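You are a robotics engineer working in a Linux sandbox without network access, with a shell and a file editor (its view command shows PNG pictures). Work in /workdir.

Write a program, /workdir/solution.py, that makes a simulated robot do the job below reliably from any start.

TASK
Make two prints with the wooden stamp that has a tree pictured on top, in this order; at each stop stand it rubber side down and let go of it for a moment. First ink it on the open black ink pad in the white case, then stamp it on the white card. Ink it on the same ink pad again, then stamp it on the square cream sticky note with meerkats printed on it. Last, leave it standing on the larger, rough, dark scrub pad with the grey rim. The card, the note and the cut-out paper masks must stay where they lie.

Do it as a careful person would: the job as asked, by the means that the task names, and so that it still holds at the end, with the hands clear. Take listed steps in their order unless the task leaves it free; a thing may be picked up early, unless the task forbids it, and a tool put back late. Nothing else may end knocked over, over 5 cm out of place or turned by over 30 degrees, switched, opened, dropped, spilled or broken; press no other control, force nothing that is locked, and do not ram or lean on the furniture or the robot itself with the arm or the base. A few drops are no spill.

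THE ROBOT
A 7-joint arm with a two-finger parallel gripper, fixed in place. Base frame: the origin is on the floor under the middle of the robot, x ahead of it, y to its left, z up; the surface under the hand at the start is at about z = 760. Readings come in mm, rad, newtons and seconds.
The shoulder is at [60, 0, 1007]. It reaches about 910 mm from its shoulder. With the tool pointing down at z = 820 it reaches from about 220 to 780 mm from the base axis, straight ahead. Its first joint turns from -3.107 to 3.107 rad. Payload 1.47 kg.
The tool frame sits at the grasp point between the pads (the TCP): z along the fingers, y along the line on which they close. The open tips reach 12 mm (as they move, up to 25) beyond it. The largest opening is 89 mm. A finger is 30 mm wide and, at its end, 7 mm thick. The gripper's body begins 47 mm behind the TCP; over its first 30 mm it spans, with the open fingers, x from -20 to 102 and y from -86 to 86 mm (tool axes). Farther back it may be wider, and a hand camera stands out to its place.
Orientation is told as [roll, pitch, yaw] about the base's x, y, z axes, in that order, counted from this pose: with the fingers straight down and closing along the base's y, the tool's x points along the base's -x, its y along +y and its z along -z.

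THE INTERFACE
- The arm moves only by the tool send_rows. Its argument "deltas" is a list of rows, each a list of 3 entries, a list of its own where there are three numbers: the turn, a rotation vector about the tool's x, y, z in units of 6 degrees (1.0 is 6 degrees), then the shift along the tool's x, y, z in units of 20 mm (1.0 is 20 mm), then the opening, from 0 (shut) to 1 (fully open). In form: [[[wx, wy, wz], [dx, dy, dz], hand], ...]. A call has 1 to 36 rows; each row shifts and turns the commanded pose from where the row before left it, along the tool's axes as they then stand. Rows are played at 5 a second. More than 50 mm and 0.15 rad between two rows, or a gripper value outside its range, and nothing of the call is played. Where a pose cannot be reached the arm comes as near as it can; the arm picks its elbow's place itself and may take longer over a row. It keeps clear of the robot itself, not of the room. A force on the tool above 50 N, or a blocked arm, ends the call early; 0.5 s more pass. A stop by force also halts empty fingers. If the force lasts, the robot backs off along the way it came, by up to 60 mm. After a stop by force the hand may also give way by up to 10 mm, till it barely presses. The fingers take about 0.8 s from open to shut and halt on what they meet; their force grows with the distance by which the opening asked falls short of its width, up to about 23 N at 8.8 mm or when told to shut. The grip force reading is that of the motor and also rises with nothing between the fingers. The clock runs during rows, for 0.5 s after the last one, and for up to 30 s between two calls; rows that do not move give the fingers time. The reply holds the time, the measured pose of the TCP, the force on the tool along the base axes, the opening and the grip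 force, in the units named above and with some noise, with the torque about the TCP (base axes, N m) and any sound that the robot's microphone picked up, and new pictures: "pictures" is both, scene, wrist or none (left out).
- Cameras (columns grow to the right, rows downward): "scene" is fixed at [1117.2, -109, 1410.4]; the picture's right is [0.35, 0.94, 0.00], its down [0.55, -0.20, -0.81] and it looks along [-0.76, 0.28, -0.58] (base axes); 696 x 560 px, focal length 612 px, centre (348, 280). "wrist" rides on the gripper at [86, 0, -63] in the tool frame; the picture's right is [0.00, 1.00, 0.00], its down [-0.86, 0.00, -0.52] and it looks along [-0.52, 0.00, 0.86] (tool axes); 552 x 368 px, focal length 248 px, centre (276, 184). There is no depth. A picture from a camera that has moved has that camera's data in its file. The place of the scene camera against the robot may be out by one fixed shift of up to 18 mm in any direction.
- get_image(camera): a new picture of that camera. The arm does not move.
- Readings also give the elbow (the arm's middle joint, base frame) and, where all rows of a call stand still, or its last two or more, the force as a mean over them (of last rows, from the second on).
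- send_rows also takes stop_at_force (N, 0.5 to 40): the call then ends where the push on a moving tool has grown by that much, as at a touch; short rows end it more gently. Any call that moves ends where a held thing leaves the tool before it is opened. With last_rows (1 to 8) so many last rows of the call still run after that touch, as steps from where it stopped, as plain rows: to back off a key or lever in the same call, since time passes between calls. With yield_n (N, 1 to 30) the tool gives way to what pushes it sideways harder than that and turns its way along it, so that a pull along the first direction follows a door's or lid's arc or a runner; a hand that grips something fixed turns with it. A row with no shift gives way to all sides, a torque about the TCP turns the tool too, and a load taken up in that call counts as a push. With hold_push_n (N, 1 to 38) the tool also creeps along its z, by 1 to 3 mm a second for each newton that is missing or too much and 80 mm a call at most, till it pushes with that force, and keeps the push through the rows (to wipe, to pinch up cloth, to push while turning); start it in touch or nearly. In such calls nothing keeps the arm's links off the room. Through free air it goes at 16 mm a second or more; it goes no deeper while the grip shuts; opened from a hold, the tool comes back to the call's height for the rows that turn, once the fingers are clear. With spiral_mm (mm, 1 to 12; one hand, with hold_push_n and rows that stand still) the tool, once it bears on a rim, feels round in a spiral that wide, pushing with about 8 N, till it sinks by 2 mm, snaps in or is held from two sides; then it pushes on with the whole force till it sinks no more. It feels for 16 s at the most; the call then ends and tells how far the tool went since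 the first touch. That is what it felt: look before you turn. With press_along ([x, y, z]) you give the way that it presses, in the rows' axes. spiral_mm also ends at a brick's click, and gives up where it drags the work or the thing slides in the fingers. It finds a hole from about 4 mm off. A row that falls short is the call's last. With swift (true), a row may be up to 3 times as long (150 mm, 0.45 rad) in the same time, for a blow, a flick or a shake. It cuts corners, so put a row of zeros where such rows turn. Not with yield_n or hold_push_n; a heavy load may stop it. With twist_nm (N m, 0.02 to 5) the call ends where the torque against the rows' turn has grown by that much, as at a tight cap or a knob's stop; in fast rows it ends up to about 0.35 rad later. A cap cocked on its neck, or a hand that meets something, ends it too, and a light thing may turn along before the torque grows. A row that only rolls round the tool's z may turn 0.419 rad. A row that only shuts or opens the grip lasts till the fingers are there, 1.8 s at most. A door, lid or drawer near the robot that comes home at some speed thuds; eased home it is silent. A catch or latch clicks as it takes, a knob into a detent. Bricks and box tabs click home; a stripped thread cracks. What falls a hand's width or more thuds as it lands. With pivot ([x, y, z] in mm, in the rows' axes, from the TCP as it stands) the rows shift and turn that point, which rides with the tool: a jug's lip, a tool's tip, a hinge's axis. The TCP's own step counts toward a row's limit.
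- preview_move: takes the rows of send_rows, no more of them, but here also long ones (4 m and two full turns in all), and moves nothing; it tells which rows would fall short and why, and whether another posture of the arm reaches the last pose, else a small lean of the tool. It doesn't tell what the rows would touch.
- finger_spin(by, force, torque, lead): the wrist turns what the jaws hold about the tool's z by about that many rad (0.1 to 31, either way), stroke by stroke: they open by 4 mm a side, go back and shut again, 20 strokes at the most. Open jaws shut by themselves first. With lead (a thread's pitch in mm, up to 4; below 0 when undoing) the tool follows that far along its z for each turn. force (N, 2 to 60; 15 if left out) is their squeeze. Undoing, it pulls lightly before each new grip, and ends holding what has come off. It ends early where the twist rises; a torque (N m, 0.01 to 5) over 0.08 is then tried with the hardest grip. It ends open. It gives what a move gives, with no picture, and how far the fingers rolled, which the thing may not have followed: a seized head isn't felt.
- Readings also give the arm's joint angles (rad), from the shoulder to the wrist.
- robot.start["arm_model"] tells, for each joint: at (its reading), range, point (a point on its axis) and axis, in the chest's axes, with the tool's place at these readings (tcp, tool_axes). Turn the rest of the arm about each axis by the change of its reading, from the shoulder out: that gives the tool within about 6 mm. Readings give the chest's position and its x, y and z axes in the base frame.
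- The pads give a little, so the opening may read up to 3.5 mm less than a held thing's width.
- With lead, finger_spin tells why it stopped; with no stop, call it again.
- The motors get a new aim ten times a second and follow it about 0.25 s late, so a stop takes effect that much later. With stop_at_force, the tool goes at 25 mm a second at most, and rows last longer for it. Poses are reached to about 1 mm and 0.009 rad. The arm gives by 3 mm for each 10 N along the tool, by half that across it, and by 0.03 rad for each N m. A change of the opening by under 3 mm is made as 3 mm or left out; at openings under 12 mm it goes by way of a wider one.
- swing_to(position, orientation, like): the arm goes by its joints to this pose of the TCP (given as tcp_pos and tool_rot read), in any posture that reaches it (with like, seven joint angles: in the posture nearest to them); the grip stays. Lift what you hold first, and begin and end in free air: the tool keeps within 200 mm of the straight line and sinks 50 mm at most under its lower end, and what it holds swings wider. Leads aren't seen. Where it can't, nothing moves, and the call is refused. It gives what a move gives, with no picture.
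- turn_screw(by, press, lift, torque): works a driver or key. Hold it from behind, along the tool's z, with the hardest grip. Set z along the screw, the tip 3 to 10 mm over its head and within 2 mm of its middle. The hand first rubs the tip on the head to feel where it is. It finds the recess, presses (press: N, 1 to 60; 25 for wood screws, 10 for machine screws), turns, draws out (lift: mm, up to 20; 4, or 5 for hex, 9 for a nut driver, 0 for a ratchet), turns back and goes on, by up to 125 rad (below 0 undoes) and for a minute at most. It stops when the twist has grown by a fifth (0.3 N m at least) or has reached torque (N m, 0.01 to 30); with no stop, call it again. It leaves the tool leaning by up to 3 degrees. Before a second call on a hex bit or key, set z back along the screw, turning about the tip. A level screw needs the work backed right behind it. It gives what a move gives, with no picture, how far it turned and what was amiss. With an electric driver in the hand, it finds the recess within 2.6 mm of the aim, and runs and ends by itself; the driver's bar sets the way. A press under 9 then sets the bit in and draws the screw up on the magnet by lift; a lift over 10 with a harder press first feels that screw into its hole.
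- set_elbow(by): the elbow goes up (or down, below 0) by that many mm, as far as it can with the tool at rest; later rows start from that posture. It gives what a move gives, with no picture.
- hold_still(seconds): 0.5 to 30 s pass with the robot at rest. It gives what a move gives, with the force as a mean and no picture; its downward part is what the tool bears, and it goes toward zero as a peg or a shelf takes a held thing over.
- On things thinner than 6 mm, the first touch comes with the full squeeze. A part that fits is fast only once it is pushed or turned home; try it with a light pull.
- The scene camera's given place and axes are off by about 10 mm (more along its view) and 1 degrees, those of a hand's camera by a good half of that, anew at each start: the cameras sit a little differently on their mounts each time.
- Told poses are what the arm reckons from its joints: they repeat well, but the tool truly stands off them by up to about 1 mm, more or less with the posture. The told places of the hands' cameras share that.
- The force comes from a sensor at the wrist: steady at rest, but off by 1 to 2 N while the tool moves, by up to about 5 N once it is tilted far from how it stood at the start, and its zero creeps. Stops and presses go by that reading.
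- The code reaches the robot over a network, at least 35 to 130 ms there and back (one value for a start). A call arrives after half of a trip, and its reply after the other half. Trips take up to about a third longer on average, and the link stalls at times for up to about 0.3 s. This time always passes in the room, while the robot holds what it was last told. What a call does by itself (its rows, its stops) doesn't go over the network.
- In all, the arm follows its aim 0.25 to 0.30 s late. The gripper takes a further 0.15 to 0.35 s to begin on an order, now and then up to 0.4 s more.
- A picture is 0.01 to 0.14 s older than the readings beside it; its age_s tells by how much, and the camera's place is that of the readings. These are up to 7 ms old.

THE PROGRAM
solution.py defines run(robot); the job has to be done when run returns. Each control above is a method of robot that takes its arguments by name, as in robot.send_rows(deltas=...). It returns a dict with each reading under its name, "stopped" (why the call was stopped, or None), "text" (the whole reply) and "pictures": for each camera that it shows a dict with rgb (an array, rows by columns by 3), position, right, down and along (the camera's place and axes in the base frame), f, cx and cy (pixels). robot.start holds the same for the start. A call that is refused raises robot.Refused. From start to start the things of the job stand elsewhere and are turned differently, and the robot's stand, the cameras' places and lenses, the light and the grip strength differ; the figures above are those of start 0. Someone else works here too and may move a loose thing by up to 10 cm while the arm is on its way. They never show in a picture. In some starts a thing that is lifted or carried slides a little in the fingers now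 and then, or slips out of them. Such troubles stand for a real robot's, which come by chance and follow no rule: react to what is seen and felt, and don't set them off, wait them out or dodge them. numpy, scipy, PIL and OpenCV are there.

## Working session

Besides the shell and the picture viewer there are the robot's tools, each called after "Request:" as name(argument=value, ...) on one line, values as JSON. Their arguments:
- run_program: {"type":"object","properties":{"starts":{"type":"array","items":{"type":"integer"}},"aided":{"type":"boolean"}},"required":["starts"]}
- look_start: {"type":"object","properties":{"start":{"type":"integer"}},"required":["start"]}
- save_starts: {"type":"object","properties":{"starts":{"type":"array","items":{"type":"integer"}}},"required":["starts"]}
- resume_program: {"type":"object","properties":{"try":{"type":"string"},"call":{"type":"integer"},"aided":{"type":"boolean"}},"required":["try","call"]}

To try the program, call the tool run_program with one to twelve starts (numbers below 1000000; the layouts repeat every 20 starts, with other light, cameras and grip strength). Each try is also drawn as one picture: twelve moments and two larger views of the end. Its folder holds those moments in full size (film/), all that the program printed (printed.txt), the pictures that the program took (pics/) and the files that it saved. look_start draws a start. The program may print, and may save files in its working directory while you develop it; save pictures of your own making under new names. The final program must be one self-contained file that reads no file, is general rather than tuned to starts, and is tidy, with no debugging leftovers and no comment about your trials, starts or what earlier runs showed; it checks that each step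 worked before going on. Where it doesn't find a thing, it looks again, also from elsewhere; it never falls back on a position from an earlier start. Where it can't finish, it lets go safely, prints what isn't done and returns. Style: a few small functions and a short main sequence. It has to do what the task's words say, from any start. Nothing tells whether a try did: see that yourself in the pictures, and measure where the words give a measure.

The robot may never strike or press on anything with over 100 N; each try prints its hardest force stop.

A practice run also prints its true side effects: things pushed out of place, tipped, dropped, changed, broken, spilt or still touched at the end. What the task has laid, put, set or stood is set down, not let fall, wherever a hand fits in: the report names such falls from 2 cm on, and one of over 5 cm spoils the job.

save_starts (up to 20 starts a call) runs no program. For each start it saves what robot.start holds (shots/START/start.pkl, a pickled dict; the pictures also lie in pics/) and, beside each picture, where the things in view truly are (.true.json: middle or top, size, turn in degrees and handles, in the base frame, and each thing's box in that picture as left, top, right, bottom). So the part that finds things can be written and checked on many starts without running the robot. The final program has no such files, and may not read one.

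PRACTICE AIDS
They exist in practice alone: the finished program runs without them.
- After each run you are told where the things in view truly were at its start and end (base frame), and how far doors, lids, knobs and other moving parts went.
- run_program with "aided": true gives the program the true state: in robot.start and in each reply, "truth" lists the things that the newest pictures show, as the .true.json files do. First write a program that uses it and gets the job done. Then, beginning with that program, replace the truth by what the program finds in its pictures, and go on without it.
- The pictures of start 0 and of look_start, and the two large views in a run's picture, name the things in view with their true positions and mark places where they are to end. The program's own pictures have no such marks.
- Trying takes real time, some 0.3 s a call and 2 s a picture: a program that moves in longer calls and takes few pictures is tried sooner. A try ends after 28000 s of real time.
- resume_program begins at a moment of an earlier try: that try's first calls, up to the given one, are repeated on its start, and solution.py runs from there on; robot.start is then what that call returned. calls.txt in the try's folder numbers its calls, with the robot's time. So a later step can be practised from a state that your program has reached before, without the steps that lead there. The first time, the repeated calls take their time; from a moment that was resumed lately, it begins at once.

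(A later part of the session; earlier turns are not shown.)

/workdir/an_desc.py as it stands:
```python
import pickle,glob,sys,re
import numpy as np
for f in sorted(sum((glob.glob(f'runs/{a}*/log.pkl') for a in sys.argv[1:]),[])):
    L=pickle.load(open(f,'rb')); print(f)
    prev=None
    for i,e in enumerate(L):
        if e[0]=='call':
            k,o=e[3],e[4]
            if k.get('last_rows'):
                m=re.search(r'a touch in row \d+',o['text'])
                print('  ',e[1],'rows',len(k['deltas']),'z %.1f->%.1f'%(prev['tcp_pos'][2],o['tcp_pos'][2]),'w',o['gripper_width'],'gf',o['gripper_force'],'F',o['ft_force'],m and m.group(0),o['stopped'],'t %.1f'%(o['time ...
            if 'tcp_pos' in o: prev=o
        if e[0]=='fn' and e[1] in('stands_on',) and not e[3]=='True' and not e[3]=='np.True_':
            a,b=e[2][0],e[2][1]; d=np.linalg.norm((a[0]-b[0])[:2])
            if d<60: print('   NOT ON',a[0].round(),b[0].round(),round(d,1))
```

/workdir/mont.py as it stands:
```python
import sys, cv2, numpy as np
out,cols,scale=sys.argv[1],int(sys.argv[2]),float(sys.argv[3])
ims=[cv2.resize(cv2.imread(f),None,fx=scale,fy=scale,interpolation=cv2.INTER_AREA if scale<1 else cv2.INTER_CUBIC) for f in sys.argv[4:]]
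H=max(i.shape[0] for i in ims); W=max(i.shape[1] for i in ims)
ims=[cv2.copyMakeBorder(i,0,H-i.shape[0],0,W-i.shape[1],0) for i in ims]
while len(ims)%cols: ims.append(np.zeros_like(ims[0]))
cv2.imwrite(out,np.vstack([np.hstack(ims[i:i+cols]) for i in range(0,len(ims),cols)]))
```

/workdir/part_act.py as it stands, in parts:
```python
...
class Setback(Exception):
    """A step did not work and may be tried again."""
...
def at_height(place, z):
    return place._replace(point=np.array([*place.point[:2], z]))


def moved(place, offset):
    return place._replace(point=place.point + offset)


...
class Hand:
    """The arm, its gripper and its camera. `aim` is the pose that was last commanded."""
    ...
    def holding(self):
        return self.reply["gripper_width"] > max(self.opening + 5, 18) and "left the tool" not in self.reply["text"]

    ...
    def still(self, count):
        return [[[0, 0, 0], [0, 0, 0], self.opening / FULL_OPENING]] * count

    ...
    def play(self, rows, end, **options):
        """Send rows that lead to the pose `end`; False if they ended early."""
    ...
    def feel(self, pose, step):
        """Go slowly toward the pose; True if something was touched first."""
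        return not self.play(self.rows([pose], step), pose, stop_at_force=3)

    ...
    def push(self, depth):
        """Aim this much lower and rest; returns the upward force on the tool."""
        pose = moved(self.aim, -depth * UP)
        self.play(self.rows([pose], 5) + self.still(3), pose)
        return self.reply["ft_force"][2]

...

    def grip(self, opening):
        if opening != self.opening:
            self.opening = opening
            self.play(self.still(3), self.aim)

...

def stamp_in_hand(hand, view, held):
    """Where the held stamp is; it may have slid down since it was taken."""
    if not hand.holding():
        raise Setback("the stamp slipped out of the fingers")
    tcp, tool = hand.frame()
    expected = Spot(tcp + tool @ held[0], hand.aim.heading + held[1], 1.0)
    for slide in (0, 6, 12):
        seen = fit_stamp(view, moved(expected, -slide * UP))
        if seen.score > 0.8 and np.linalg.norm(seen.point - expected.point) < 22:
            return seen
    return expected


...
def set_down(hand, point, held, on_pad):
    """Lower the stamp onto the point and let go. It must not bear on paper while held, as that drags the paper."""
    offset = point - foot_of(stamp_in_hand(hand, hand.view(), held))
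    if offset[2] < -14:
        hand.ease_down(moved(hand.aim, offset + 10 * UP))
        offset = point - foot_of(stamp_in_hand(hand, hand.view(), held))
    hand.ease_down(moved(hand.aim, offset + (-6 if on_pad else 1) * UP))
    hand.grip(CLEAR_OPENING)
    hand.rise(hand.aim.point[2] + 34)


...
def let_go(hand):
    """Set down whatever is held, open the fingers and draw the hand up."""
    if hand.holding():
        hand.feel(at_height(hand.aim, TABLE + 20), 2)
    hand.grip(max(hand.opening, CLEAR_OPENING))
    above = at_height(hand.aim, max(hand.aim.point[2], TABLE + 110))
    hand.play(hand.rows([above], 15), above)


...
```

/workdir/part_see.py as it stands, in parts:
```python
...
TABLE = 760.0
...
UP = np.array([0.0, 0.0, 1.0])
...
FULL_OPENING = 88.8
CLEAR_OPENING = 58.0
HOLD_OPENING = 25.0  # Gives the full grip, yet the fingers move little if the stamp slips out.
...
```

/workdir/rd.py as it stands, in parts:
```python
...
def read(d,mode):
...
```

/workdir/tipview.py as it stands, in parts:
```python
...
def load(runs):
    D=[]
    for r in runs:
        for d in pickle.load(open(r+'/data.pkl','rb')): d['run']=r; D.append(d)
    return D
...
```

```bash
cd /workdir && cat > an_log.py <<'E'
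import pickle,sys,re
import numpy as np
np.set_printoptions(precision=1,suppress=True)
L=pickle.load(open(sys.argv[1]+'/log.pkl','rb')); a,b=int(sys.argv[2]),int(sys.argv[3]); n=0
for e in L:
    if e[0]=='call': n=e[1]
    if not a<=n<=b: continue
    if e[0]=='call':
        k,o=e[3],e[4]
        m=re.search(r'(a touch in row \d+|stopped in.*)',o['text'])
        print(n,e[2],len(k.get('deltas',[])),{x:y for x,y in k.items() if x!='deltas'},o.get('time'),o.get('tcp_pos'),o.get('gripper_width'),o.get('ft_force'),m and m.group(0))
    elif e[0]=='fn':
        o=e[3]
        print('     ',e[1],[x if isinstance(x,str) else (x[0] if isinstance(x,tuple) else x) for x in e[2]][:2], (o[0],round(float(o[1]),2),round(float(o[2]),3)) if isinstance(o,tuple) else o[:80])
E
python an_log.py runs/036_start3011 8 30; ls runs/036_start3011/pics | grep png | head -16
```

```text
8 preview_move 10 {} None None None None None
      plan_grip [array([376.9, 105.8, 785. ]), array([696.5, 240.4, 786. ])] (array([373.1, 107.3, 793.1]), 5.91, 0.262)
9 send_rows 3 {} 16.5 [662.7, 239.6, 936.0] 58.0 [0.0, 0.1, 0.3] None
10 send_rows 11 {} 19.3 [373.3, 107.0, 831.2] 58.0 [0.1, 0.0, 0.2] None
11 get_image 0 {'camera': 'wrist'} None None None None None
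      detect ['tree stamp', array([376.9, 105.8, 785. ])] (array([377.5, 104.6, 785. ]), 1.2, 0.965)
      fit_stamp [array([377.5, 104.6, 785. ])] (array([377.3, 104.9, 784.1]), 1.2, 0.969)
12 send_rows 2 {} 20.6 [373.9, 105.7, 819.4] 58.0 [-0.4, -0.1, -0.1] None
13 send_rows 4 {'stop_at_force': 3} 22.2 [373.8, 106.7, 793.2] 58.0 [0.0, 0.1, 0.2] None
14 send_rows 3 {} 24.0 [373.8, 106.7, 793.2] 40.3 [0.0, 0.1, 0.4] None
15 send_rows 4 {} 25.4 [373.9, 106.4, 835.0] 40.3 [-0.6, 0.0, 0.2] None
16 preview_move 5 {} None None None None None
17 send_rows 13 {} 28.6 [638.3, 235.0, 834.7] 40.3 [-0.3, 0.4, 0.1] None
18 get_image 0 {'camera': 'wrist'} None None None None None
      fit_stamp [array([642.3, 235.4, 826.6])] (array([636.5, 234.6, 807.3]), 1.69, 0.926)
      detect ['ink pad', array([696.5, 240.4, 786. ])] (array([696.6, 239.4, 786. ]), 1.69, 0.961)
19 send_rows 4 {} 30.4 [692.3, 239.7, 835.2] 40.3 [-0.1, 0.2, 0.3] None
      carry ['ink pad', array([696.5, 240.4, 786. ])] (array([696.5, 240.4, 786. ]), 1.68, 0.978)
20 get_image 0 {'camera': 'wrist'} None None None None None
      fit_stamp [array([696.3, 240.1, 827.1])] (array([690.3, 240. , 807.7]), 1.69, 0.925)
21 send_rows 10 {'stop_at_force': 1.8, 'last_rows': 1} 33.3 [698.8, 241.0, 833.5] 40.3 [0.1, 0.1, 0.3] None
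22 send_rows 3 {} 35.3 [699.2, 240.6, 834.1] 58.4 [-0.1, 0.0, 0.4] None
23 send_rows 4 {} 36.7 [699.0, 240.1, 867.7] 58.4 [0.1, 0.4, 0.4] None
24 send_rows 3 {} 38.5 [699.0, 240.2, 867.7] 88.4 [0.0, 0.3, 0.4] None
25 send_rows 2 {} 39.4 [698.8, 240.2, 869.9] 88.4 [-0.4, 0.3, 0.3] None
26 send_rows 6 {} 41.2 [670.1, 230.0, 934.5] 88.4 [-0.3, 0.1, 0.6] None
27 get_image 0 {'camera': 'wrist'} None None None None None
      detect ['tree stamp', array([698.6, 240.3, 785. ])] (array([701.5, 241.6, 785. ]), 1.69, 0.908)
      fit_stamp [array([701.5, 241.6, 785. ])] (array([705.9, 242.6, 808.9]), 1.68, 0.964)
28 send_rows 4 {} 42.9 [668.9, 229.9, 935.6] 88.4 [-0.4, 0.2, 0.3] None
29 get_image 0 {'camera': 'wrist'} None None None None None
      detect ['ink pad', array([696.5, 240.4, 786. ])] (array([696.5, 240.4, 786. ]), 1.68, 0.981)
      stands_on [array([705.9, 242.6, 808.9]), array([696.5, 240.4, 786. ])] np.True_
30 preview_move 2 {} None None None None None
000_scene.png
000_wrist.png
003_wrist.png
005_wrist.png
008_wrist.png
013_wrist.png
022_wrist.png
024_wrist.png
033_wrist.png
035_wrist.png
040_wrist.png
056_wrist.png
058_wrist.png
064_wrist.png
073_wrist.png
076_wrist.png
```

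```bash
cd /workdir && d=runs/036_start3011/pics; python mont.py v/s.png 2 1.2 $d/013_wrist.png $d/022_wrist.png $d/024_wrist.png $d/033_wrist.png
```

```text
(no output)
```

View /workdir/v/s.png

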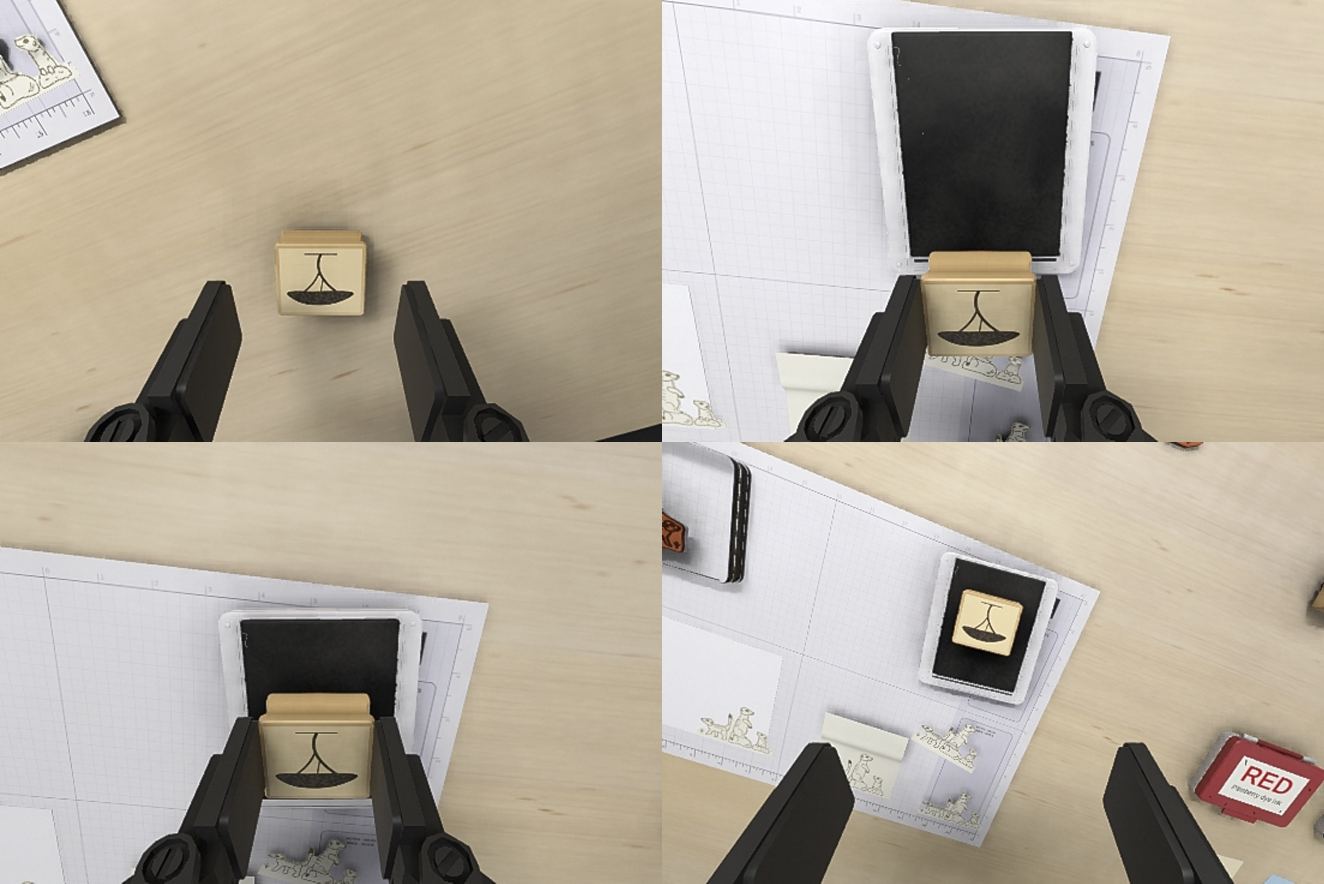

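```bash
cd /workdir && sed -i 's/(-6 if on_pad else 1)/(-12 if on_pad else 1)/' part_act.py && grep -n "on_pad else" part_act.py && python an_log.py runs/036_start3004 90 97 && cat > part_p2.py <<'E'

def run(robot):
    hand = Hand(robot); hand.opening = HOLD_OPENING
    def show(tag):
        r = robot.get_image(camera='wrist')
        print(tag, hand.reply['tcp_pos'], hand.reply['gripper_width'], hand.reply['ft_force'], hand.reply['stopped'], 'touch' in hand.reply['text'],
              [(t['name'][:12], t['centre'], t.get('tilt')) for t in r['truth'] if t['name'] in ('wooden tree stamp', 'white stamped card')])
    show('before')
    if OLD: hand.opening = 0
    goal = moved(hand.aim, -(28 if OLD else 30) * UP)
    rows = hand.rows([goal], 10) + hand.still(1) if OLD else hand.rows([goal], 1.5) + hand.rows([moved(hand.aim, 2 * UP)], 5)
    rows = [list(r) for r in rows]
    rows[AT][2] = 42 / FULL_OPENING
    if OLD: hand.play(rows, goal); hand.play(hand.still(2), goal)
    else: hand.play(rows, moved(goal, 2 * UP), stop_at_force=1.8, last_rows=1)
    show('after')
    let_go(hand); show('let go')
E
(cat part_see.py part_act.py; echo "OLD, AT = True, 0"; cat part_p2.py) > solution.py
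```

```text
399:    hand.ease_down(moved(hand.aim, offset + (-12 if on_pad else 1) * UP))
90 send_rows 3 {} 123.8 [692.6, 191.3, 837.2] 35.7 [-0.1, 0.3, -0.3] None
91 preview_move 5 {} None None None None None
92 send_rows 12 {} 127.1 [553.1, 409.2, 838.6] 35.7 [0.1, 0.0, -0.4] None
93 send_rows 2 {} 128.1 [553.2, 409.0, 838.6] 35.7 [0.2, 0.2, -0.4] None
      carry ['white card', array([558.6, 409.6, 763. ])] (array([558.6, 409.6, 763. ]), 1.54, 0.791)
94 get_image 0 {'camera': 'wrist'} None None None None None
      fit_stamp [array([557.2, 408.9, 830.5])] (array([559. , 408.6, 828.7]), 6.27, 0.955)
95 send_rows 22 {'stop_at_force': 1.8, 'last_rows': 1} 133.5 [552.8, 409.1, 810.5] 35.7 [-0.5, 0.0, -0.6] None
96 get_image 0 {'camera': 'wrist'} None None None None None
      fit_stamp [array([556.8, 409. , 802.4])] (array([558.3, 408.6, 800.2]), 6.26, 0.956)
97 send_rows 16 {'stop_at_force': 1.8, 'last_rows': 1} 137.7 [552.4, 410.1, 801.1] 35.7 [-0.2, 0.0, -0.3] None
```

Request:
resume_program(try="036_start3004", call=93, aided=true)

```text
start 3004: the program ran to its end; ended at 134 s after 7 calls; force stops 0; side effects: none; picture: runs/037_start3004/film.png
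truly, at the start (base frame, mm): wooden tree stamp middle [319.0, 142.0, 772.0], turned -4.0 degrees; black ink pad middle [693.0, 188.0, 777.0], turned -84.0 degrees; white stamped card middle [559.0, 405.0, 763.0], its own corners [[508.0, 469.0, 763.0], [508.0, 342.0, 763.0], [610.0, 342.0, 763.0], [610.0, 469.0, 763.0]], 100% lying open; stamped sticky note middle [538.0, 257.0, 765.0], its own corners [[500.0, 295.0, 763.0], [501.0, 219.0, 763.0], [576.0, 219.0, 768.0], [575.0, 295.0, 768.0]], 100% lying open; stamp scrub pad middle [283.0, 284.0, 767.0], turned -74.0 degrees; flat meerkat mask middle [524.0, 369.0, 764.0], its own corners [[510.0, 403.0, 764.0], [510.0, 335.0, 763.0], [549.0, 357.0, 764.0], [551.0, 368.0, 764.0]], 100% lying open; curled spare mask middle [510.0, 155.0, 764.0], its own corners [[495.0, 189.0, 763.0], [496.0, 121.0, 763.0], [534.0, 143.0, 767.0], [537.0, 154.0, 767.0]], 100% lying open; curled spare mask middle [581.0, 181.0, 764.0], its own corners [[574.0, 218.0, 764.0], [558.0, 153.0, 764.0], [603.0, 164.0, 766.0], [608.0, 174.0, 766.0]], 100% lying open; grid paper pad middle [617.0, 329.0, 761.0], turned -90.0 degrees; meerkat stamp middle [692.0, 444.0, 783.0], turned -87.0 degrees
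truly, at the end (base frame, mm): wooden tree stamp middle [560.0, 442.0, 776.0], turned -2.0 degrees; black ink pad middle [693.0, 188.0, 777.0], turned -84.0 degrees; white stamped card middle [561.0, 440.0, 763.0], its own corners [[522.0, 511.0, 763.0], [500.0, 386.0, 763.0], [600.0, 368.0, 763.0], [622.0, 493.0, 763.0]], 100% lying open; stamped sticky note middle [538.0, 257.0, 765.0], its own corners [[500.0, 295.0, 763.0], [501.0, 219.0, 763.0], [576.0, 220.0, 768.0], [575.0, 296.0, 768.0]], 100% lying open; stamp scrub pad middle [283.0, 284.0, 767.0], turned -74.0 degrees; flat meerkat mask middle [520.0, 410.0, 764.0], its own corners [[512.0, 446.0, 764.0], [500.0, 379.0, 763.0], [542.0, 393.0, 764.0], [547.0, 404.0, 764.0]], 100% lying open; grid paper pad middle [617.0, 329.0, 761.0], turned -90.0 degrees; meerkat stamp middle [692.0, 444.0, 783.0], turned -87.0 degrees; large acrylic block middle [698.0, 439.0, 771.0], turned -86.0 degrees; curled spare mask middle [581.0, 181.0, 764.0], its own corners [[574.0, 218.0, 764.0], [559.0, 153.0, 764.0], [603.0, 164.0, 766.0], [608.0, 174.0, 766.0]], 100% lying open; curled spare mask middle [510.0, 155.0, 764.0], its own corners [[495.0, 189.0, 763.0], [496.0, 121.0, 763.0], [534.0, 143.0, 767.0], [537.0, 154.0, 767.0]], 100% lying open; ink pad lid middle [693.0, 188.0, 767.0], turned -84.0 degrees; long acrylic block middle [880.0, 410.0, 768.0], turned -87.0 degrees
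truly, parts that move: lid of the red ink pad turns from 0 (shut) to 170 (open) degrees: -0 at the start, -0 to -0 on the way, -0 at the end; lid of the blue ink pad turns from 0 (shut) to 170 (open) degrees: -0 at the start, -0 to -0 on the way, -0 at the end; lid of the green ink pad turns from 0 (shut) to 170 (open) degrees: -0 at the start, -0 to -0 on the way, -0 at the end
before [553.1, 409.0, 838.8] 35.7 [0.2, 0.2, -0.4] None False [('wooden tree ', [557.0, 409.0, 817.0], 0), ('white stampe', [559.0, 405.0, 763.0], None)]
after [553.6, 409.2, 815.0] 0.0 [0.0, -0.1, 1.0] stopped in row 1: the held thing left the tool; the commanded pose is now the measured one False [('wooden tree ', [559.0, 425.0, 776.0], 5), ('white stampe', [561.0, 424.0, 763.0], None)]
let go [553.4, 408.8, 869.6] 58.5 [0.3, 0.0, -0.4] None False [('wooden tree ', [560.0, 442.0, 776.0], 0), ('white stampe', [561.0, 440.0, 763.0], None)]
```

```bash
cd /workdir && python - <<'E'
s=open('part_act.py').read()
def rep(a,b):
    global s
    assert s.count(a)==1,(a,s.count(a)); s=s.replace(a,b)
rep('''def stamp_in_hand(hand, view, held):
    """Where the held stamp is; it may have slid down since it was taken."""
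    if not hand.holding():
        raise Setback("the stamp slipped out of the fingers")
''','''def check_hold(hand):
    if not hand.holding():
        raise Setback("the stamp slipped out of the fingers")


def stamp_in_hand(hand, view, held):
    """Where the held stamp is; it may have slid down since it was taken."""
    check_hold(hand)
''')
rep('''if on_pad else 1) * UP))
''','''if on_pad else 1) * UP))
    check_hold(hand)
''')
rep('''    """Set down whatever is held, open the fingers and draw the hand up."""
    if hand.holding():
        hand.feel(at_height(hand.aim, TABLE + 20), 2)
    hand.grip(max(hand.opening, CLEAR_OPENING))
    above = at_height(hand.aim, max(hand.aim.point[2], TABLE + 110))
    hand.play(hand.rows([above], 15), above)
''','''    """Set down whatever is held and draw the hand up. The fingers open only once they bear on nothing."""
    if hand.holding():
        hand.feel(at_height(hand.aim, TABLE + 20), 2)
    hand.draw_up(2 if hand.holding() else 12)
    hand.grip(max(hand.opening, CLEAR_OPENING))
    hand.draw_up(max(TABLE + 110 - hand.aim.point[2], 0))
''')
rep('''    def grip(self, opening):
''','''    def draw_up(self, height):
        """Go up by this much, or as far as the arm gets."""
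        pose = moved(self.aim, height * UP)
        self.play(self.rows([pose], 15), pose)

    def grip(self, opening):
''')
open('part_act.py','w').write(s)
E
cat > part_drop2.py <<'E'

_play1 = Hand.play
_st = {}
def _pl(self, rows, end, **o):
    if o.get('last_rows') and len(rows) >= 21 and end.point[2] < 813 and self.aim.point[2] - end.point[2] > 22 and _st.setdefault('n', 0) < 2 and end.point[2] > 804 and self.aim.point[2] > 830:
        k = int(abs(self.robot.start['tcp_pos'][0]) * 10) % 4
        at = [[0, 12], [4, 14], [7, 16], [10, 18]][_K.get('k', k)][_st['n']]; _st['n'] += 1
        def show(tag):
            r = self.robot.get_image(camera='wrist')
            print(tag, self.reply['tcp_pos'], self.reply['gripper_width'], self.reply['ft_force'][2], (self.reply['stopped'] or '')[:24], 'a touch' in self.reply['text'],
                  [(t['name'][:12], t['centre'], t.get('tilt')) for t in r['truth'] if t['name'] in ('wooden tree stamp', 'white stamped card', 'stamped sticky note')])
        rows = [list(r) for r in rows]
        rows[at][2] = 45 / FULL_OPENING; rows[at + 1][2] = 45 / FULL_OPENING
        ok = _play1(self, rows, end, **o); show(f'DROP at {at}')
        return ok
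    return _play1(self, rows, end, **o)
Hand.play = _pl
_K = {}
_run2 = run
def run(robot):
    _st.clear()
    _K['k'] = {0: 0, 1: 1, 2: 2, 3: 3}[int(round(abs(robot.start['tcp_pos'][2]) * 10)) % 4]
    _run2(robot)
E
python - <<'E'
import re
for s in ('3001','3002','3007','3010','3013','3015','3016','3019'):
    pass
E
cat part_see.py part_act.py part_dev.py part_drop2.py > solution.py && python -m py_compile solution.py && echo ok
```

```text
ok
```

Request:
run_program(starts=[3001,3002,3007,3010,3013], aided=true)

```text
start 3001: the program ran to its end; ended at 303 s after 217 calls; force stops 0; side effects: none; picture: runs/038_start3001/film.png
truly, at the start (base frame, mm): wooden tree stamp middle [671.0, 148.0, 772.0], turned 118.0 degrees; black ink pad middle [743.0, 288.0, 777.0], turned -84.0 degrees; white stamped card middle [609.0, 505.0, 763.0], its own corners [[558.0, 569.0, 763.0], [558.0, 442.0, 763.0], [660.0, 442.0, 763.0], [660.0, 569.0, 763.0]], 100% lying open; stamped sticky note middle [588.0, 357.0, 765.0], its own corners [[550.0, 395.0, 763.0], [551.0, 319.0, 763.0], [626.0, 319.0, 768.0], [625.0, 395.0, 768.0]], 100% lying open; stamp scrub pad middle [367.0, 499.0, 767.0], turned -136.0 degrees
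truly, at the end (base frame, mm): wooden tree stamp middle [371.0, 501.0, 787.0], turned 44.0 degrees; black ink pad middle [743.0, 289.0, 777.0], turned -84.0 degrees; white stamped card middle [611.0, 513.0, 763.0], its own corners [[562.0, 577.0, 763.0], [559.0, 450.0, 763.0], [660.0, 448.0, 763.0], [663.0, 575.0, 763.0]], 100% lying open; stamped sticky note middle [588.0, 357.0, 763.0], its own corners [[550.0, 395.0, 763.0], [551.0, 319.0, 763.0], [626.0, 319.0, 763.0], [626.0, 395.0, 763.0]], 100% lying open; stamp scrub pad middle [367.0, 499.0, 767.0], turned -136.0 degrees; flat meerkat mask middle [575.0, 477.0, 764.0], its own corners [[561.0, 511.0, 764.0], [560.0, 444.0, 763.0], [599.0, 464.0, 764.0], [602.0, 475.0, 764.0]], 100% lying open; curled spare mask middle [560.0, 255.0, 764.0], its own corners [[545.0, 289.0, 763.0], [547.0, 221.0, 763.0], [584.0, 243.0, 767.0], [587.0, 254.0, 767.0]], 100% lying open; grid paper pad middle [667.0, 429.0, 761.0], turned -90.0 degrees; curled spare mask middle [631.0, 281.0, 764.0], its own corners [[624.0, 318.0, 764.0], [609.0, 253.0, 764.0], [653.0, 264.0, 766.0], [658.0, 274.0, 766.0]], 100% lying open; meerkat stamp middle [742.0, 544.0, 783.0], turned -87.0 degrees; large acrylic block middle [749.0, 539.0, 771.0], turned -86.0 degrees
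truly, parts that move: lid of the red ink pad turns from 0 (shut) to 170 (open) degrees: -0 at the start, -0 to -0 on the way, -0 at the end; lid of the blue ink pad turns from 0 (shut) to 170 (open) degrees: -0 at the start, -0 to -0 on the way, -0 at the end
DROP at 4 [744.9, 288.8, 828.0] 40.5 0.1  True [('wooden tree ', [747.0, 289.0, 800.0], 0), ('white stampe', [609.0, 505.0, 763.0], None), ('stamped stic', [588.0, 357.0, 765.0], None)]
DROP at 14 [606.5, 508.6, 814.8] 40.5 0.1  True [('wooden tree ', [608.0, 508.0, 778.0], 0), ('white stampe', [611.0, 513.0, 763.0], None), ('stamped stic', [588.0, 357.0, 765.0], None)]
Both prints are made, and the stamp stands on the scrub pad.

start 3002: the program ran to its end; ended at 294 s after 215 calls; force stops 0; side effects: none; picture: runs/038_start3002/film.png
truly, at the start (base frame, mm): wooden tree stamp middle [361.0, 148.0, 772.0], turned -77.0 degrees; black ink pad middle [743.0, 238.0, 777.0], turned -84.0 degrees; white stamped card middle [609.0, 455.0, 763.0], its own corners [[558.0, 519.0, 763.0], [558.0, 392.0, 763.0], [660.0, 392.0, 763.0], [660.0, 519.0, 763.0]], 100% lying open; stamped sticky note middle [588.0, 307.0, 765.0], its own corners [[550.0, 345.0, 763.0], [551.0, 269.0, 763.0], [626.0, 269.0, 768.0], [625.0, 345.0, 768.0]], 100% lying open; stamp scrub pad middle [428.0, 483.0, 767.0], turned 17.0 degrees; curled spare mask middle [560.0, 205.0, 764.0], its own corners [[545.0, 239.0, 763.0], [546.0, 171.0, 763.0], [584.0, 193.0, 767.0], [587.0, 204.0, 767.0]], 100% lying open; flat meerkat mask middle [574.0, 419.0, 764.0], its own corners [[560.0, 453.0, 764.0], [560.0, 385.0, 763.0], [599.0, 407.0, 764.0], [601.0, 418.0, 764.0]], 100% lying open; curled spare mask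 middle [631.0, 231.0, 764.0], its own corners [[624.0, 268.0, 764.0], [608.0, 203.0, 764.0], [653.0, 214.0, 766.0], [658.0, 224.0, 766.0]], 100% lying open; grid paper pad middle [667.0, 379.0, 761.0], turned -90.0 degrees
truly, at the end (base frame, mm): wooden tree stamp middle [431.0, 483.0, 787.0], turned -163.0 degrees; black ink pad middle [744.0, 238.0, 777.0], turned -83.0 degrees; white stamped card middle [606.0, 461.0, 763.0], its own corners [[552.0, 522.0, 763.0], [558.0, 395.0, 763.0], [660.0, 400.0, 763.0], [653.0, 527.0, 763.0]], 100% lying open; stamped sticky note middle [588.0, 307.0, 763.0], its own corners [[550.0, 345.0, 763.0], [551.0, 269.0, 763.0], [626.0, 269.0, 763.0], [626.0, 345.0, 763.0]], 100% lying open; stamp scrub pad middle [428.0, 483.0, 767.0], turned 17.0 degrees; flat meerkat mask middle [572.0, 423.0, 764.0], its own corners [[556.0, 456.0, 764.0], [560.0, 389.0, 763.0], [597.0, 412.0, 764.0], [599.0, 423.0, 764.0]], 100% lying open; grid paper pad middle [667.0, 379.0, 761.0], turned -90.0 degrees; curled spare mask middle [560.0, 205.0, 764.0], its own corners [[545.0, 239.0, 763.0], [547.0, 171.0, 763.0], [585.0, 193.0, 767.0], [587.0, 204.0, 767.0]], 100% lying open; curled spare mask middle [631.0, 231.0, 764.0], its own corners [[624.0, 268.0, 764.0], [609.0, 203.0, 764.0], [653.0, 214.0, 766.0], [658.0, 224.0, 766.0]], 100% lying open; meerkat stamp middle [742.0, 494.0, 783.0], turned -87.0 degrees; large acrylic block middle [749.0, 489.0, 771.0], turned -86.0 degrees; ink pad lid middle [744.0, 238.0, 767.0], turned -84.0 degrees
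truly, parts that move: lid of the red ink pad turns from 0 (shut) to 170 (open) degrees: -0 at the start, -0 to -0 on the way, -0 at the end
DROP at 0 [743.5, 239.7, 833.9] 40.3 -0.2  True [('wooden tree ', [747.0, 240.0, 800.0], 0), ('white stampe', [609.0, 455.0, 763.0], None), ('stamped stic', [588.0, 307.0, 765.0], None)]
DROP at 12 [603.4, 459.1, 817.1] 24.9 0.2  True [('wooden tree ', [603.0, 465.0, 776.0], 0), ('white stampe', [606.0, 461.0, 763.0], None), ('stamped stic', [588.0, 307.0, 765.0], None)]
On the way to the white card: the stamp slipped out of the fingers.
Both prints are made, and the stamp stands on the scrub pad.

start 3007: the program ran to its end; ended at 393 s after 295 calls; force stops 0; side effects: none; picture: runs/038_start3007/film.png
truly, at the start (base frame, mm): wooden tree stamp middle [408.0, 126.0, 772.0], turned 59.0 degrees; black ink pad middle [693.0, 238.0, 777.0], turned -84.0 degrees; white stamped card middle [559.0, 455.0, 763.0], its own corners [[508.0, 519.0, 763.0], [508.0, 392.0, 763.0], [610.0, 392.0, 763.0], [610.0, 519.0, 763.0]], 100% lying open; stamped sticky note middle [538.0, 307.0, 765.0], its own corners [[500.0, 345.0, 763.0], [501.0, 269.0, 763.0], [576.0, 269.0, 768.0], [575.0, 345.0, 768.0]], 100% lying open; stamp scrub pad middle [321.0, 367.0, 767.0], turned -61.0 degrees; cream card middle [515.0, -60.0, 760.0], its own corners [[475.0, -10.0, 760.0], [481.0, -114.0, 760.0], [555.0, -111.0, 760.0], [549.0, -6.0, 760.0]], 100% lying open; lid of the red ink pad middle [647.0, -50.0, 777.0], turned to -0.0 degrees (shut 0.0, open 170.0); red ink pad middle [650.0, -50.0, 767.0], turned -90.0 degrees; blue card middle [510.0, -200.0, 760.0], its own corners [[477.0, -145.0, 760.0], [469.0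, -250.0, 760.0], [543.0, -255.0, 760.0], [551.0, -150.0, 760.0]], 100% lying open; curled spare mask middle [510.0, 205.0, 764.0], its own corners [[495.0, 239.0, 763.0], [496.0, 171.0, 763.0], [534.0, 193.0, 767.0], [537.0, 204.0, 767.0]], 100% lying open; lid of the blue ink pad middle [647.0, -200.0, 777.0], turned to -0.0 degrees (shut 0.0, open 170.0); blue ink pad middle [650.0, -200.0, 767.0], turned -90.0 degrees; curled spare mask middle [581.0, 231.0, 764.0], its own corners [[574.0, 268.0, 764.0], [558.0, 203.0, 764.0], [603.0, 214.0, 766.0], [608.0, 224.0, 766.0]], 100% lying open; ink pad lid middle [693.0, 238.0, 767.0], turned -84.0 degrees; pink card middle [515.0, -345.0, 760.0], its own corners [[476.0, -294.0, 760.0], [480.0, -399.0, 760.0], [554.0, -396.0, 760.0], [550.0, -291.0, 760.0]], 100% lying open; wooden sun stamp middle [825.0, -20.0, 772.0], turned -86.0 degrees
truly, at the end (base frame, mm): wooden tree stamp middle [323.0, 369.0, 787.0], turned 30.0 degrees; black ink pad middle [693.0, 237.0, 777.0], turned -83.0 degrees; white stamped card middle [556.0, 480.0, 763.0], its own corners [[499.0, 538.0, 763.0], [512.0, 412.0, 763.0], [613.0, 422.0, 763.0], [600.0, 548.0, 763.0]], 100% lying open; stamped sticky note middle [538.0, 307.0, 763.0], its own corners [[500.0, 345.0, 763.0], [501.0, 269.0, 763.0], [576.0, 269.0, 763.0], [576.0, 345.0, 763.0]], 100% lying open; stamp scrub pad middle [321.0, 367.0, 767.0], turned -61.0 degrees; flat meerkat mask middle [525.0, 440.0, 764.0], its own corners [[507.0, 473.0, 764.0], [514.0, 405.0, 763.0], [551.0, 431.0, 764.0], [552.0, 442.0, 764.0]], 100% lying open; curled spare mask middle [510.0, 205.0, 764.0], its own corners [[495.0, 239.0, 763.0], [497.0, 171.0, 763.0], [535.0, 193.0, 767.0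], [537.0, 204.0, 767.0]], 100% lying open; curled spare mask middle [581.0, 231.0, 764.0], its own corners [[574.0, 268.0, 764.0], [559.0, 203.0, 764.0], [603.0, 214.0, 766.0], [608.0, 224.0, 766.0]], 100% lying open; grid paper pad middle [617.0, 379.0, 761.0], turned -90.0 degrees; ink pad lid middle [694.0, 238.0, 767.0], turned -84.0 degrees; meerkat stamp middle [692.0, 494.0, 783.0], turned -87.0 degrees; large acrylic block middle [699.0, 489.0, 771.0], turned -86.0 degrees
truly, parts that move: lid of the red ink pad turns from 0 (shut) to 170 (open) degrees: -0 at the start, -0 to -0 on the way, -0 at the end; lid of the blue ink pad turns from 0 (shut) to 170 (open) degrees: -0 at the start, -0 to -0 on the way, -0 at the end
DROP at 4 [693.3, 240.3, 827.1] 35.6 0.3  True [('wooden tree ', [698.0, 241.0, 800.0], 0), ('white stampe', [559.0, 455.0, 763.0], None), ('stamped stic', [538.0, 307.0, 765.0], None)]
DROP at 14 [554.0, 457.7, 811.7] 35.6 0.4  True [('wooden tree ', [556.0, 457.0, 778.0], 3), ('white stampe', [557.0, 481.0, 763.0], None), ('stamped stic', [538.0, 307.0, 765.0], None)]
Both prints are made, and the stamp stands on the scrub pad.

start 3010: the program ran to its end; ended at 375 s after 249 calls; force stops 0; side effects: none; picture: runs/038_start3010/film.png
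truly, at the start (base frame, mm): wooden tree stamp middle [377.0, -74.0, 772.0], turned -130.0 degrees; black ink pad middle [693.0, 288.0, 777.0], turned -84.0 degrees; white stamped card middle [559.0, 506.0, 763.0], its own corners [[508.0, 569.0, 763.0], [508.0, 442.0, 763.0], [610.0, 442.0, 763.0], [610.0, 569.0, 763.0]], 100% lying open; stamped sticky note middle [538.0, 357.0, 765.0], its own corners [[500.0, 395.0, 763.0], [500.0, 319.0, 763.0], [576.0, 320.0, 768.0], [575.0, 396.0, 768.0]], 100% lying open; stamp scrub pad middle [375.0, 260.0, 767.0], turned -166.0 degrees; curled spare mask middle [510.0, 255.0, 764.0], its own corners [[495.0, 289.0, 763.0], [496.0, 221.0, 763.0], [534.0, 243.0, 767.0], [537.0, 254.0, 767.0]], 100% lying open; curled spare mask middle [581.0, 281.0, 764.0], its own corners [[574.0, 318.0, 764.0], [558.0, 253.0, 764.0], [603.0, 264.0, 766.0], [608.0, 274.0, 766.0]], 100% lying open; flat meerkat mask middle [524.0, 469.0, 764.0], its own corners [[509.0, 503.0, 764.0], [509.0, 435.0, 763.0], [548.0, 457.0, 764.0], [551.0, 468.0, 764.0]], 100% lying open; grid paper pad middle [617.0, 429.0, 761.0], turned -90.0 degrees; cream card middle [515.0, -10.0, 760.0], its own corners [[475.0, 40.0, 760.0], [481.0, -64.0, 760.0], [555.0, -60.0, 760.0], [549.0, 44.0, 760.0]], 100% lying open; ink pad lid middle [693.0, 288.0, 767.0], turned -84.0 degrees
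truly, at the end (base frame, mm): wooden tree stamp middle [376.0, 260.0, 787.0], turned 14.0 degrees; black ink pad middle [694.0, 288.0, 777.0], turned -84.0 degrees; white stamped card middle [562.0, 500.0, 763.0], its own corners [[513.0, 566.0, 763.0], [509.0, 439.0, 763.0], [611.0, 435.0, 763.0], [615.0, 562.0, 763.0]], 100% lying open; stamped sticky note middle [538.0, 357.0, 763.0], its own corners [[500.0, 395.0, 763.0], [501.0, 319.0, 763.0], [576.0, 320.0, 763.0], [576.0, 396.0, 763.0]], 100% lying open; stamp scrub pad middle [375.0, 260.0, 767.0], turned -166.0 degrees; curled spare mask middle [510.0, 255.0, 764.0], its own corners [[495.0, 289.0, 763.0], [496.0, 221.0, 763.0], [534.0, 243.0, 767.0], [537.0, 255.0, 767.0]], 100% lying open; curled spare mask middle [581.0, 281.0, 764.0], its own corners [[574.0, 319.0, 764.0], [559.0, 253.0, 764.0], [603.0, 264.0, 766.0], [608.0, 274.0, 766.0]], 100% lying open; flat meerkat mask middle [525.0, 465.0, 764.0], its own corners [[512.0, 500.0, 764.0], [510.0, 432.0, 763.0], [550.0, 452.0, 764.0], [552.0, 463.0, 764.0]], 100% lying open; cream card middle [517.0, -11.0, 760.0], its own corners [[478.0, 40.0, 760.0], [481.0, -65.0, 760.0], [555.0, -63.0, 760.0], [552.0, 42.0, 760.0]], 100% lying open; grid paper pad middle [617.0, 430.0, 761.0], turned -90.0 degrees; ink pad lid middle [693.0, 289.0, 767.0], turned -84.0 degrees; lid of the red ink pad middle [647.0, 0.0, 777.0], turned to -0.0 degrees (shut 0.0, open 170.0); red ink pad middle [650.0, 0.0, 767.0], turned -90.0 degrees
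truly, parts that move: lid of the red ink pad turns from 0 (shut) to 170 (open) degrees: -0 at the start, -0 to -0 on the way, -0 at the end; lid of the blue ink pad turns from 0 (shut) to 170 (open) degrees: -0 at the start, -0 to -0 on the way, -0 at the end
On the way to the ink pad: the arm stopped in row 9: the held thing left the tool; the commanded pose is now the measured one.
On the way to the ink pad: the arm stopped in row 14: the held thing left the tool; the commanded pose is now the measured one.
DROP at 10 [557.6, 502.0, 815.1] 35.6 0.3  True [('wooden tree ', [558.0, 501.0, 778.0], 3), ('white stampe', [561.0, 500.0, 763.0], None), ('stamped stic', [538.0, 357.0, 765.0], None)]
DROP at 18 [534.9, 358.5, 807.8] 35.6 0.6  False [('wooden tree ', [539.0, 359.0, 777.0], 1), ('white stampe', [562.0, 500.0, 763.0], None), ('stamped stic', [538.0, 357.0, 763.0], None)]
Both prints are made, and the stamp stands on the scrub pad.

start 3013: the program ran to its end; ended at 323 s after 240 calls; force stops 0; side effects: none; picture: runs/038_start3013/film.png
truly, at the start (base frame, mm): wooden tree stamp middle [352.0, 126.0, 772.0], turned 160.0 degrees; black ink pad middle [743.0, 238.0, 777.0], turned -84.0 degrees; white stamped card middle [609.0, 455.0, 763.0], its own corners [[558.0, 519.0, 763.0], [558.0, 392.0, 763.0], [660.0, 392.0, 763.0], [660.0, 519.0, 763.0]], 100% lying open; stamped sticky note middle [588.0, 307.0, 765.0], its own corners [[550.0, 345.0, 763.0], [551.0, 269.0, 763.0], [626.0, 269.0, 768.0], [625.0, 345.0, 768.0]], 100% lying open; stamp scrub pad middle [321.0, 258.0, 767.0], turned -35.0 degrees; cream card middle [565.0, -60.0, 760.0], its own corners [[525.0, -10.0, 760.0], [531.0, -114.0, 760.0], [605.0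, -111.0, 760.0], [599.0, -6.0, 760.0]], 100% lying open; blue card middle [560.0, -200.0, 760.0], its own corners [[527.0, -145.0, 760.0], [519.0, -250.0, 760.0], [593.0, -255.0, 760.0], [601.0, -150.0, 760.0]], 100% lying open; lid of the red ink pad middle [697.0, -50.0, 777.0], turned to -0.0 degrees (shut 0.0, open 170.0); red ink pad middle [700.0, -50.0, 767.0], turned -90.0 degrees; lid of the blue ink pad middle [697.0, -200.0, 777.0], turned to -0.0 degrees (shut 0.0, open 170.0); blue ink pad middle [700.0, -200.0, 767.0], turned -90.0 degrees; curled spare mask middle [560.0, 205.0, 764.0], its own corners [[545.0, 239.0, 763.0], [546.0, 171.0, 763.0], [584.0, 193.0, 767.0], [587.0, 204.0, 767.0]], 100% lying open; pink card middle [565.0, -345.0, 760.0], its own corners [[526.0, -294.0, 760.0], [530.0, -399.0, 760.0], [604.0, -396.0, 760.0], [600.0, -291.0, 760.0]], 100% lying open; curled spare mask middle [631.0, 231.0, 764.0], its own corners [[624.0, 268.0, 764.0], [608.0, 203.0, 764.0], [653.0, 214.0, 766.0], [658.0, 224.0, 766.0]], 100% lying open; lid of the green ink pad middle [697.0, -350.0, 777.0], turned to -0.0 degrees (shut 0.0, open 170.0); green ink pad middle [700.0, -350.0, 767.0], turned -90.0 degrees
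truly, at the end (base frame, mm): wooden tree stamp middle [326.0, 260.0, 787.0], turned -126.0 degrees; black ink pad middle [745.0, 240.0, 777.0], turned -84.0 degrees; white stamped card middle [609.0, 456.0, 763.0], its own corners [[557.0, 519.0, 763.0], [559.0, 392.0, 763.0], [660.0, 393.0, 763.0], [659.0, 520.0, 763.0]], 100% lying open; stamped sticky note middle [588.0, 307.0, 764.0], its own corners [[550.0, 345.0, 763.0], [551.0, 269.0, 763.0], [626.0, 270.0, 763.0], [624.0, 346.0, 763.0]], 100% lying open; stamp scrub pad middle [321.0, 258.0, 767.0], turned -35.0 degrees; curled spare mask middle [560.0, 205.0, 764.0], its own corners [[545.0, 239.0, 763.0], [547.0, 171.0, 763.0], [585.0, 193.0, 767.0], [587.0, 204.0, 767.0]], 100% lying open; flat meerkat mask middle [574.0, 419.0, 764.0], its own corners [[559.0, 453.0, 764.0], [560.0, 386.0, 763.0], [599.0, 407.0, 764.0], [601.0, 418.0, 764.0]], 100% lying open; curled spare mask middle [631.0, 231.0, 764.0], its own corners [[624.0, 268.0, 764.0], [609.0, 203.0, 764.0], [653.0, 214.0, 766.0], [658.0, 224.0, 766.0]], 100% lying open; grid paper pad middle [667.0, 380.0, 761.0], turned -90.0 degrees; cream card middle [565.0, -60.0, 760.0], its own corners [[525.0, -10.0, 760.0], [531.0, -114.0, 760.0], [605.0, -111.0, 760.0], [599.0, -6.0, 760.0]], 100% lying open
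truly, parts that move: lid of the red ink pad turns from 0 (shut) to 170 (open) degrees: -0 at the start, -0 to -0 on the way, -0 at the end; lid of the blue ink pad turns from 0 (shut) to 170 (open) degrees: -0 at the start, -0 to -0 on the way, -0 at the end; lid of the green ink pad turns from 0 (shut) to 170 (open) degrees: -0 at the start, -0 to -0 on the way, -0 at the end
DROP at 0 [743.4, 241.0, 833.4] 35.6 -0.2  True [('wooden tree ', [747.0, 240.0, 800.0], 0), ('white stampe', [609.0, 455.0, 763.0], None), ('stamped stic', [588.0, 307.0, 765.0], None)]
DROP at 12 [605.0, 459.6, 815.4] 35.6 -0.2  True [('wooden tree ', [609.0, 459.0, 777.0], 0), ('white stampe', [609.0, 456.0, 763.0], None), ('stamped stic', [588.0, 307.0, 765.0], None)]
On the way to the scrub pad: the arm stopped in row 4: the held thing left the tool; the commanded pose is now the measured one.
Both prints are made, and the stamp stands on the scrub pad.
```

```bash
cd /workdir && python an_desc.py 038_start3007 038_start3001 038_start3013 038_start3010 | cut -c1-150
```

```text
runs/038_start3001/log.pkl
   21 rows 7 z 835.7->832.3 w 40.5 gf 28.4 F [0.2, -0.5, -0.1] None None t 2.4
   23 rows 22 z 832.3->828.0 w 40.5 gf 28.2 F [0.1, -0.4, 0.1] a touch in row 8 None t 3.3
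   66 rows 22 z 834.8->814.8 w 40.5 gf 28.0 F [0.2, -0.5, 0.1] a touch in row 18 None t 5.3
   69 rows 3 z 814.8->817.6 w 40.5 gf 27.8 F [0.0, -0.1, -0.1] None None t 2.2
   112 rows 22 z 833.8->824.5 w 35.6 gf 26.7 F [-0.1, -0.6, 0.1] a touch in row 13 None t 4.4
   158 rows 22 z 835.0->808.4 w 35.6 gf 27.0 F [0.1, -0.4, 0.1] None None t 5.5
   160 rows 15 z 808.4->800.9 w 35.6 gf 27.2 F [0.0, -0.5, 0.0] None None t 4.0
   201 rows 22 z 834.5->819.3 w 35.6 gf 26.8 F [0.2, -0.8, -0.2] None None t 5.5
   203 rows 22 z 819.3->807.7 w 35.6 gf 26.5 F [0.2, -0.5, -0.2] a touch in row 14 None t 4.6
runs/038_start3007/log.pkl
   21 rows 22 z 834.2->827.1 w 35.6 gf 20.1 F [0.1, -0.1, 0.3] a touch in row 10 None t 3.7
   65 rows 22 z 835.3->811.7 w 35.6 gf 19.1 F [0.5, -0.4, 0.4] a touch in row 20 None t 5.7
   68 rows 4 z 811.7->814.8 w 35.6 gf 18.6 F [0.1, -0.4, 0.2] None None t 1.8
   NOT ON [556. 460. 785.] [555. 484. 763.] 24.1
   95 rows 9 z 834.6->831.0 w 35.6 gf 20.8 F [-0.2, -0.4, 0.7] None None t 2.6
   97 rows 22 z 831.0->817.9 w 35.6 gf 21.0 F [0.0, -0.3, 0.3] a touch in row 16 None t 4.8
   137 rows 22 z 835.2->806.5 w 35.6 gf 20.8 F [-0.1, -0.3, 0.3] None None t 5.3
   139 rows 14 z 806.5->798.8 w 35.6 gf 21.1 F [-0.2, -0.4, 0.5] None None t 3.7
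   187 rows 10 z 834.5->830.6 w 35.6 gf 20.9 F [-0.2, -0.3, 0.5] None None t 3.0
   189 rows 22 z 830.6->817.4 w 35.6 gf 20.7 F [-0.3, -0.5, 0.5] a touch in row 15 None t 4.5
   235 rows 22 z 834.9->808.6 w 35.6 gf 20.2 F [-0.3, -0.4, 0.1] None None t 5.3
   237 rows 14 z 808.6->800.1 w 35.6 gf 20.2 F [-0.5, -0.3, 0.2] None None t 3.6
   279 rows 22 z 834.3->818.8 w 35.6 gf 20.3 F [-0.6, 0.0, 0.4] None None t 5.4
   281 rows 22 z 818.8->806.2 w 35.6 gf 20.4 F [-0.5, -0.3, 0.5] a touch in row 15 None t 4.5
runs/038_start3010/log.pkl
   95 rows 22 z 833.4->815.1 w 35.6 gf 26.6 F [0.0, 0.3, 0.3] a touch in row 17 None t 5.2
   98 rows 9 z 815.1->816.7 w 35.6 gf 27.2 F [0.0, 0.2, -0.1] None None t 3.1
   140 rows 11 z 836.3->831.4 w 35.6 gf 27.1 F [0.0, -0.2, 0.5] None None t 3.3
   142 rows 22 z 831.4->819.1 w 35.6 gf 26.8 F [-0.2, -0.2, 0.2] a touch in row 15 None t 4.7
   188 rows 22 z 834.0->807.8 w 35.6 gf 25.5 F [0.3, 0.0, 0.6] None None t 5.4
   191 rows 4 z 807.8->811.7 w 35.6 gf 25.6 F [0.1, 0.0, 0.3] None None t 2.0
   233 rows 16 z 835.1->826.0 w 35.6 gf 26.8 F [0.1, -0.2, 0.3] None None t 4.2
   235 rows 22 z 826.0->814.6 w 35.6 gf 26.6 F [0.4, -0.1, 0.5] a touch in row 14 None t 4.6
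runs/038_start3013/log.pkl
   21 rows 22 z 834.8->833.4 w 35.6 gf 27.1 F [0.7, 0.8, -0.2] a touch in row 6 None t 3.0
   64 rows 22 z 835.8->815.4 w 35.6 gf 27.1 F [0.2, 1.2, -0.2] a touch in row 18 None t 5.2
   67 rows 3 z 815.4->818.6 w 35.6 gf 26.8 F [0.4, 0.8, -0.7] None None t 1.7
   109 rows 9 z 835.1->831.3 w 35.6 gf 27.1 F [0.3, 0.9, -0.2] None None t 2.7
   111 rows 22 z 831.3->819.2 w 35.6 gf 27.0 F [0.7, 0.7, -0.1] a touch in row 15 None t 4.6
   158 rows 22 z 835.1->808.8 w 35.6 gf 26.1 F [0.3, 0.5, -0.4] None None t 5.4
   160 rows 16 z 808.8->800.1 w 35.6 gf 27.5 F [0.5, 0.8, -0.5] None None t 4.2
   223 rows 22 z 835.6->817.8 w 35.6 gf 26.6 F [-0.1, -0.1, -0.4] None None t 5.3
   225 rows 22 z 817.8->807.5 w 35.6 gf 26.3 F [0.2, 0.1, -0.4] a touch in row 14 None t 4.4
```

```bash
cd /workdir && cat > part_p3.py <<'E'

def run(robot):
    hand = Hand(robot); hand.opening = HOLD_OPENING
    def show(tag):
        r = robot.get_image(camera='wrist')
        print(tag, hand.reply['time'], hand.reply['tcp_pos'], hand.reply['gripper_width'], hand.reply['ft_force'], (hand.reply['stopped'] or '')[:20], 'a touch' in hand.reply['text'],
              [(t['centre'], t.get('tilt')) for t in r['truth'] if t['name'] in ('wooden tree stamp', 'white stamped card')])
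    show('before')
    for i in range(7):
        hand.push(0.5); show('down')
    for i in range(2):
        hand.push(0); show('stay')
    hand.push(-3); show('up')
E
cat part_see.py part_act.py part_p3.py > solution.py
```

```text
(no output)
```

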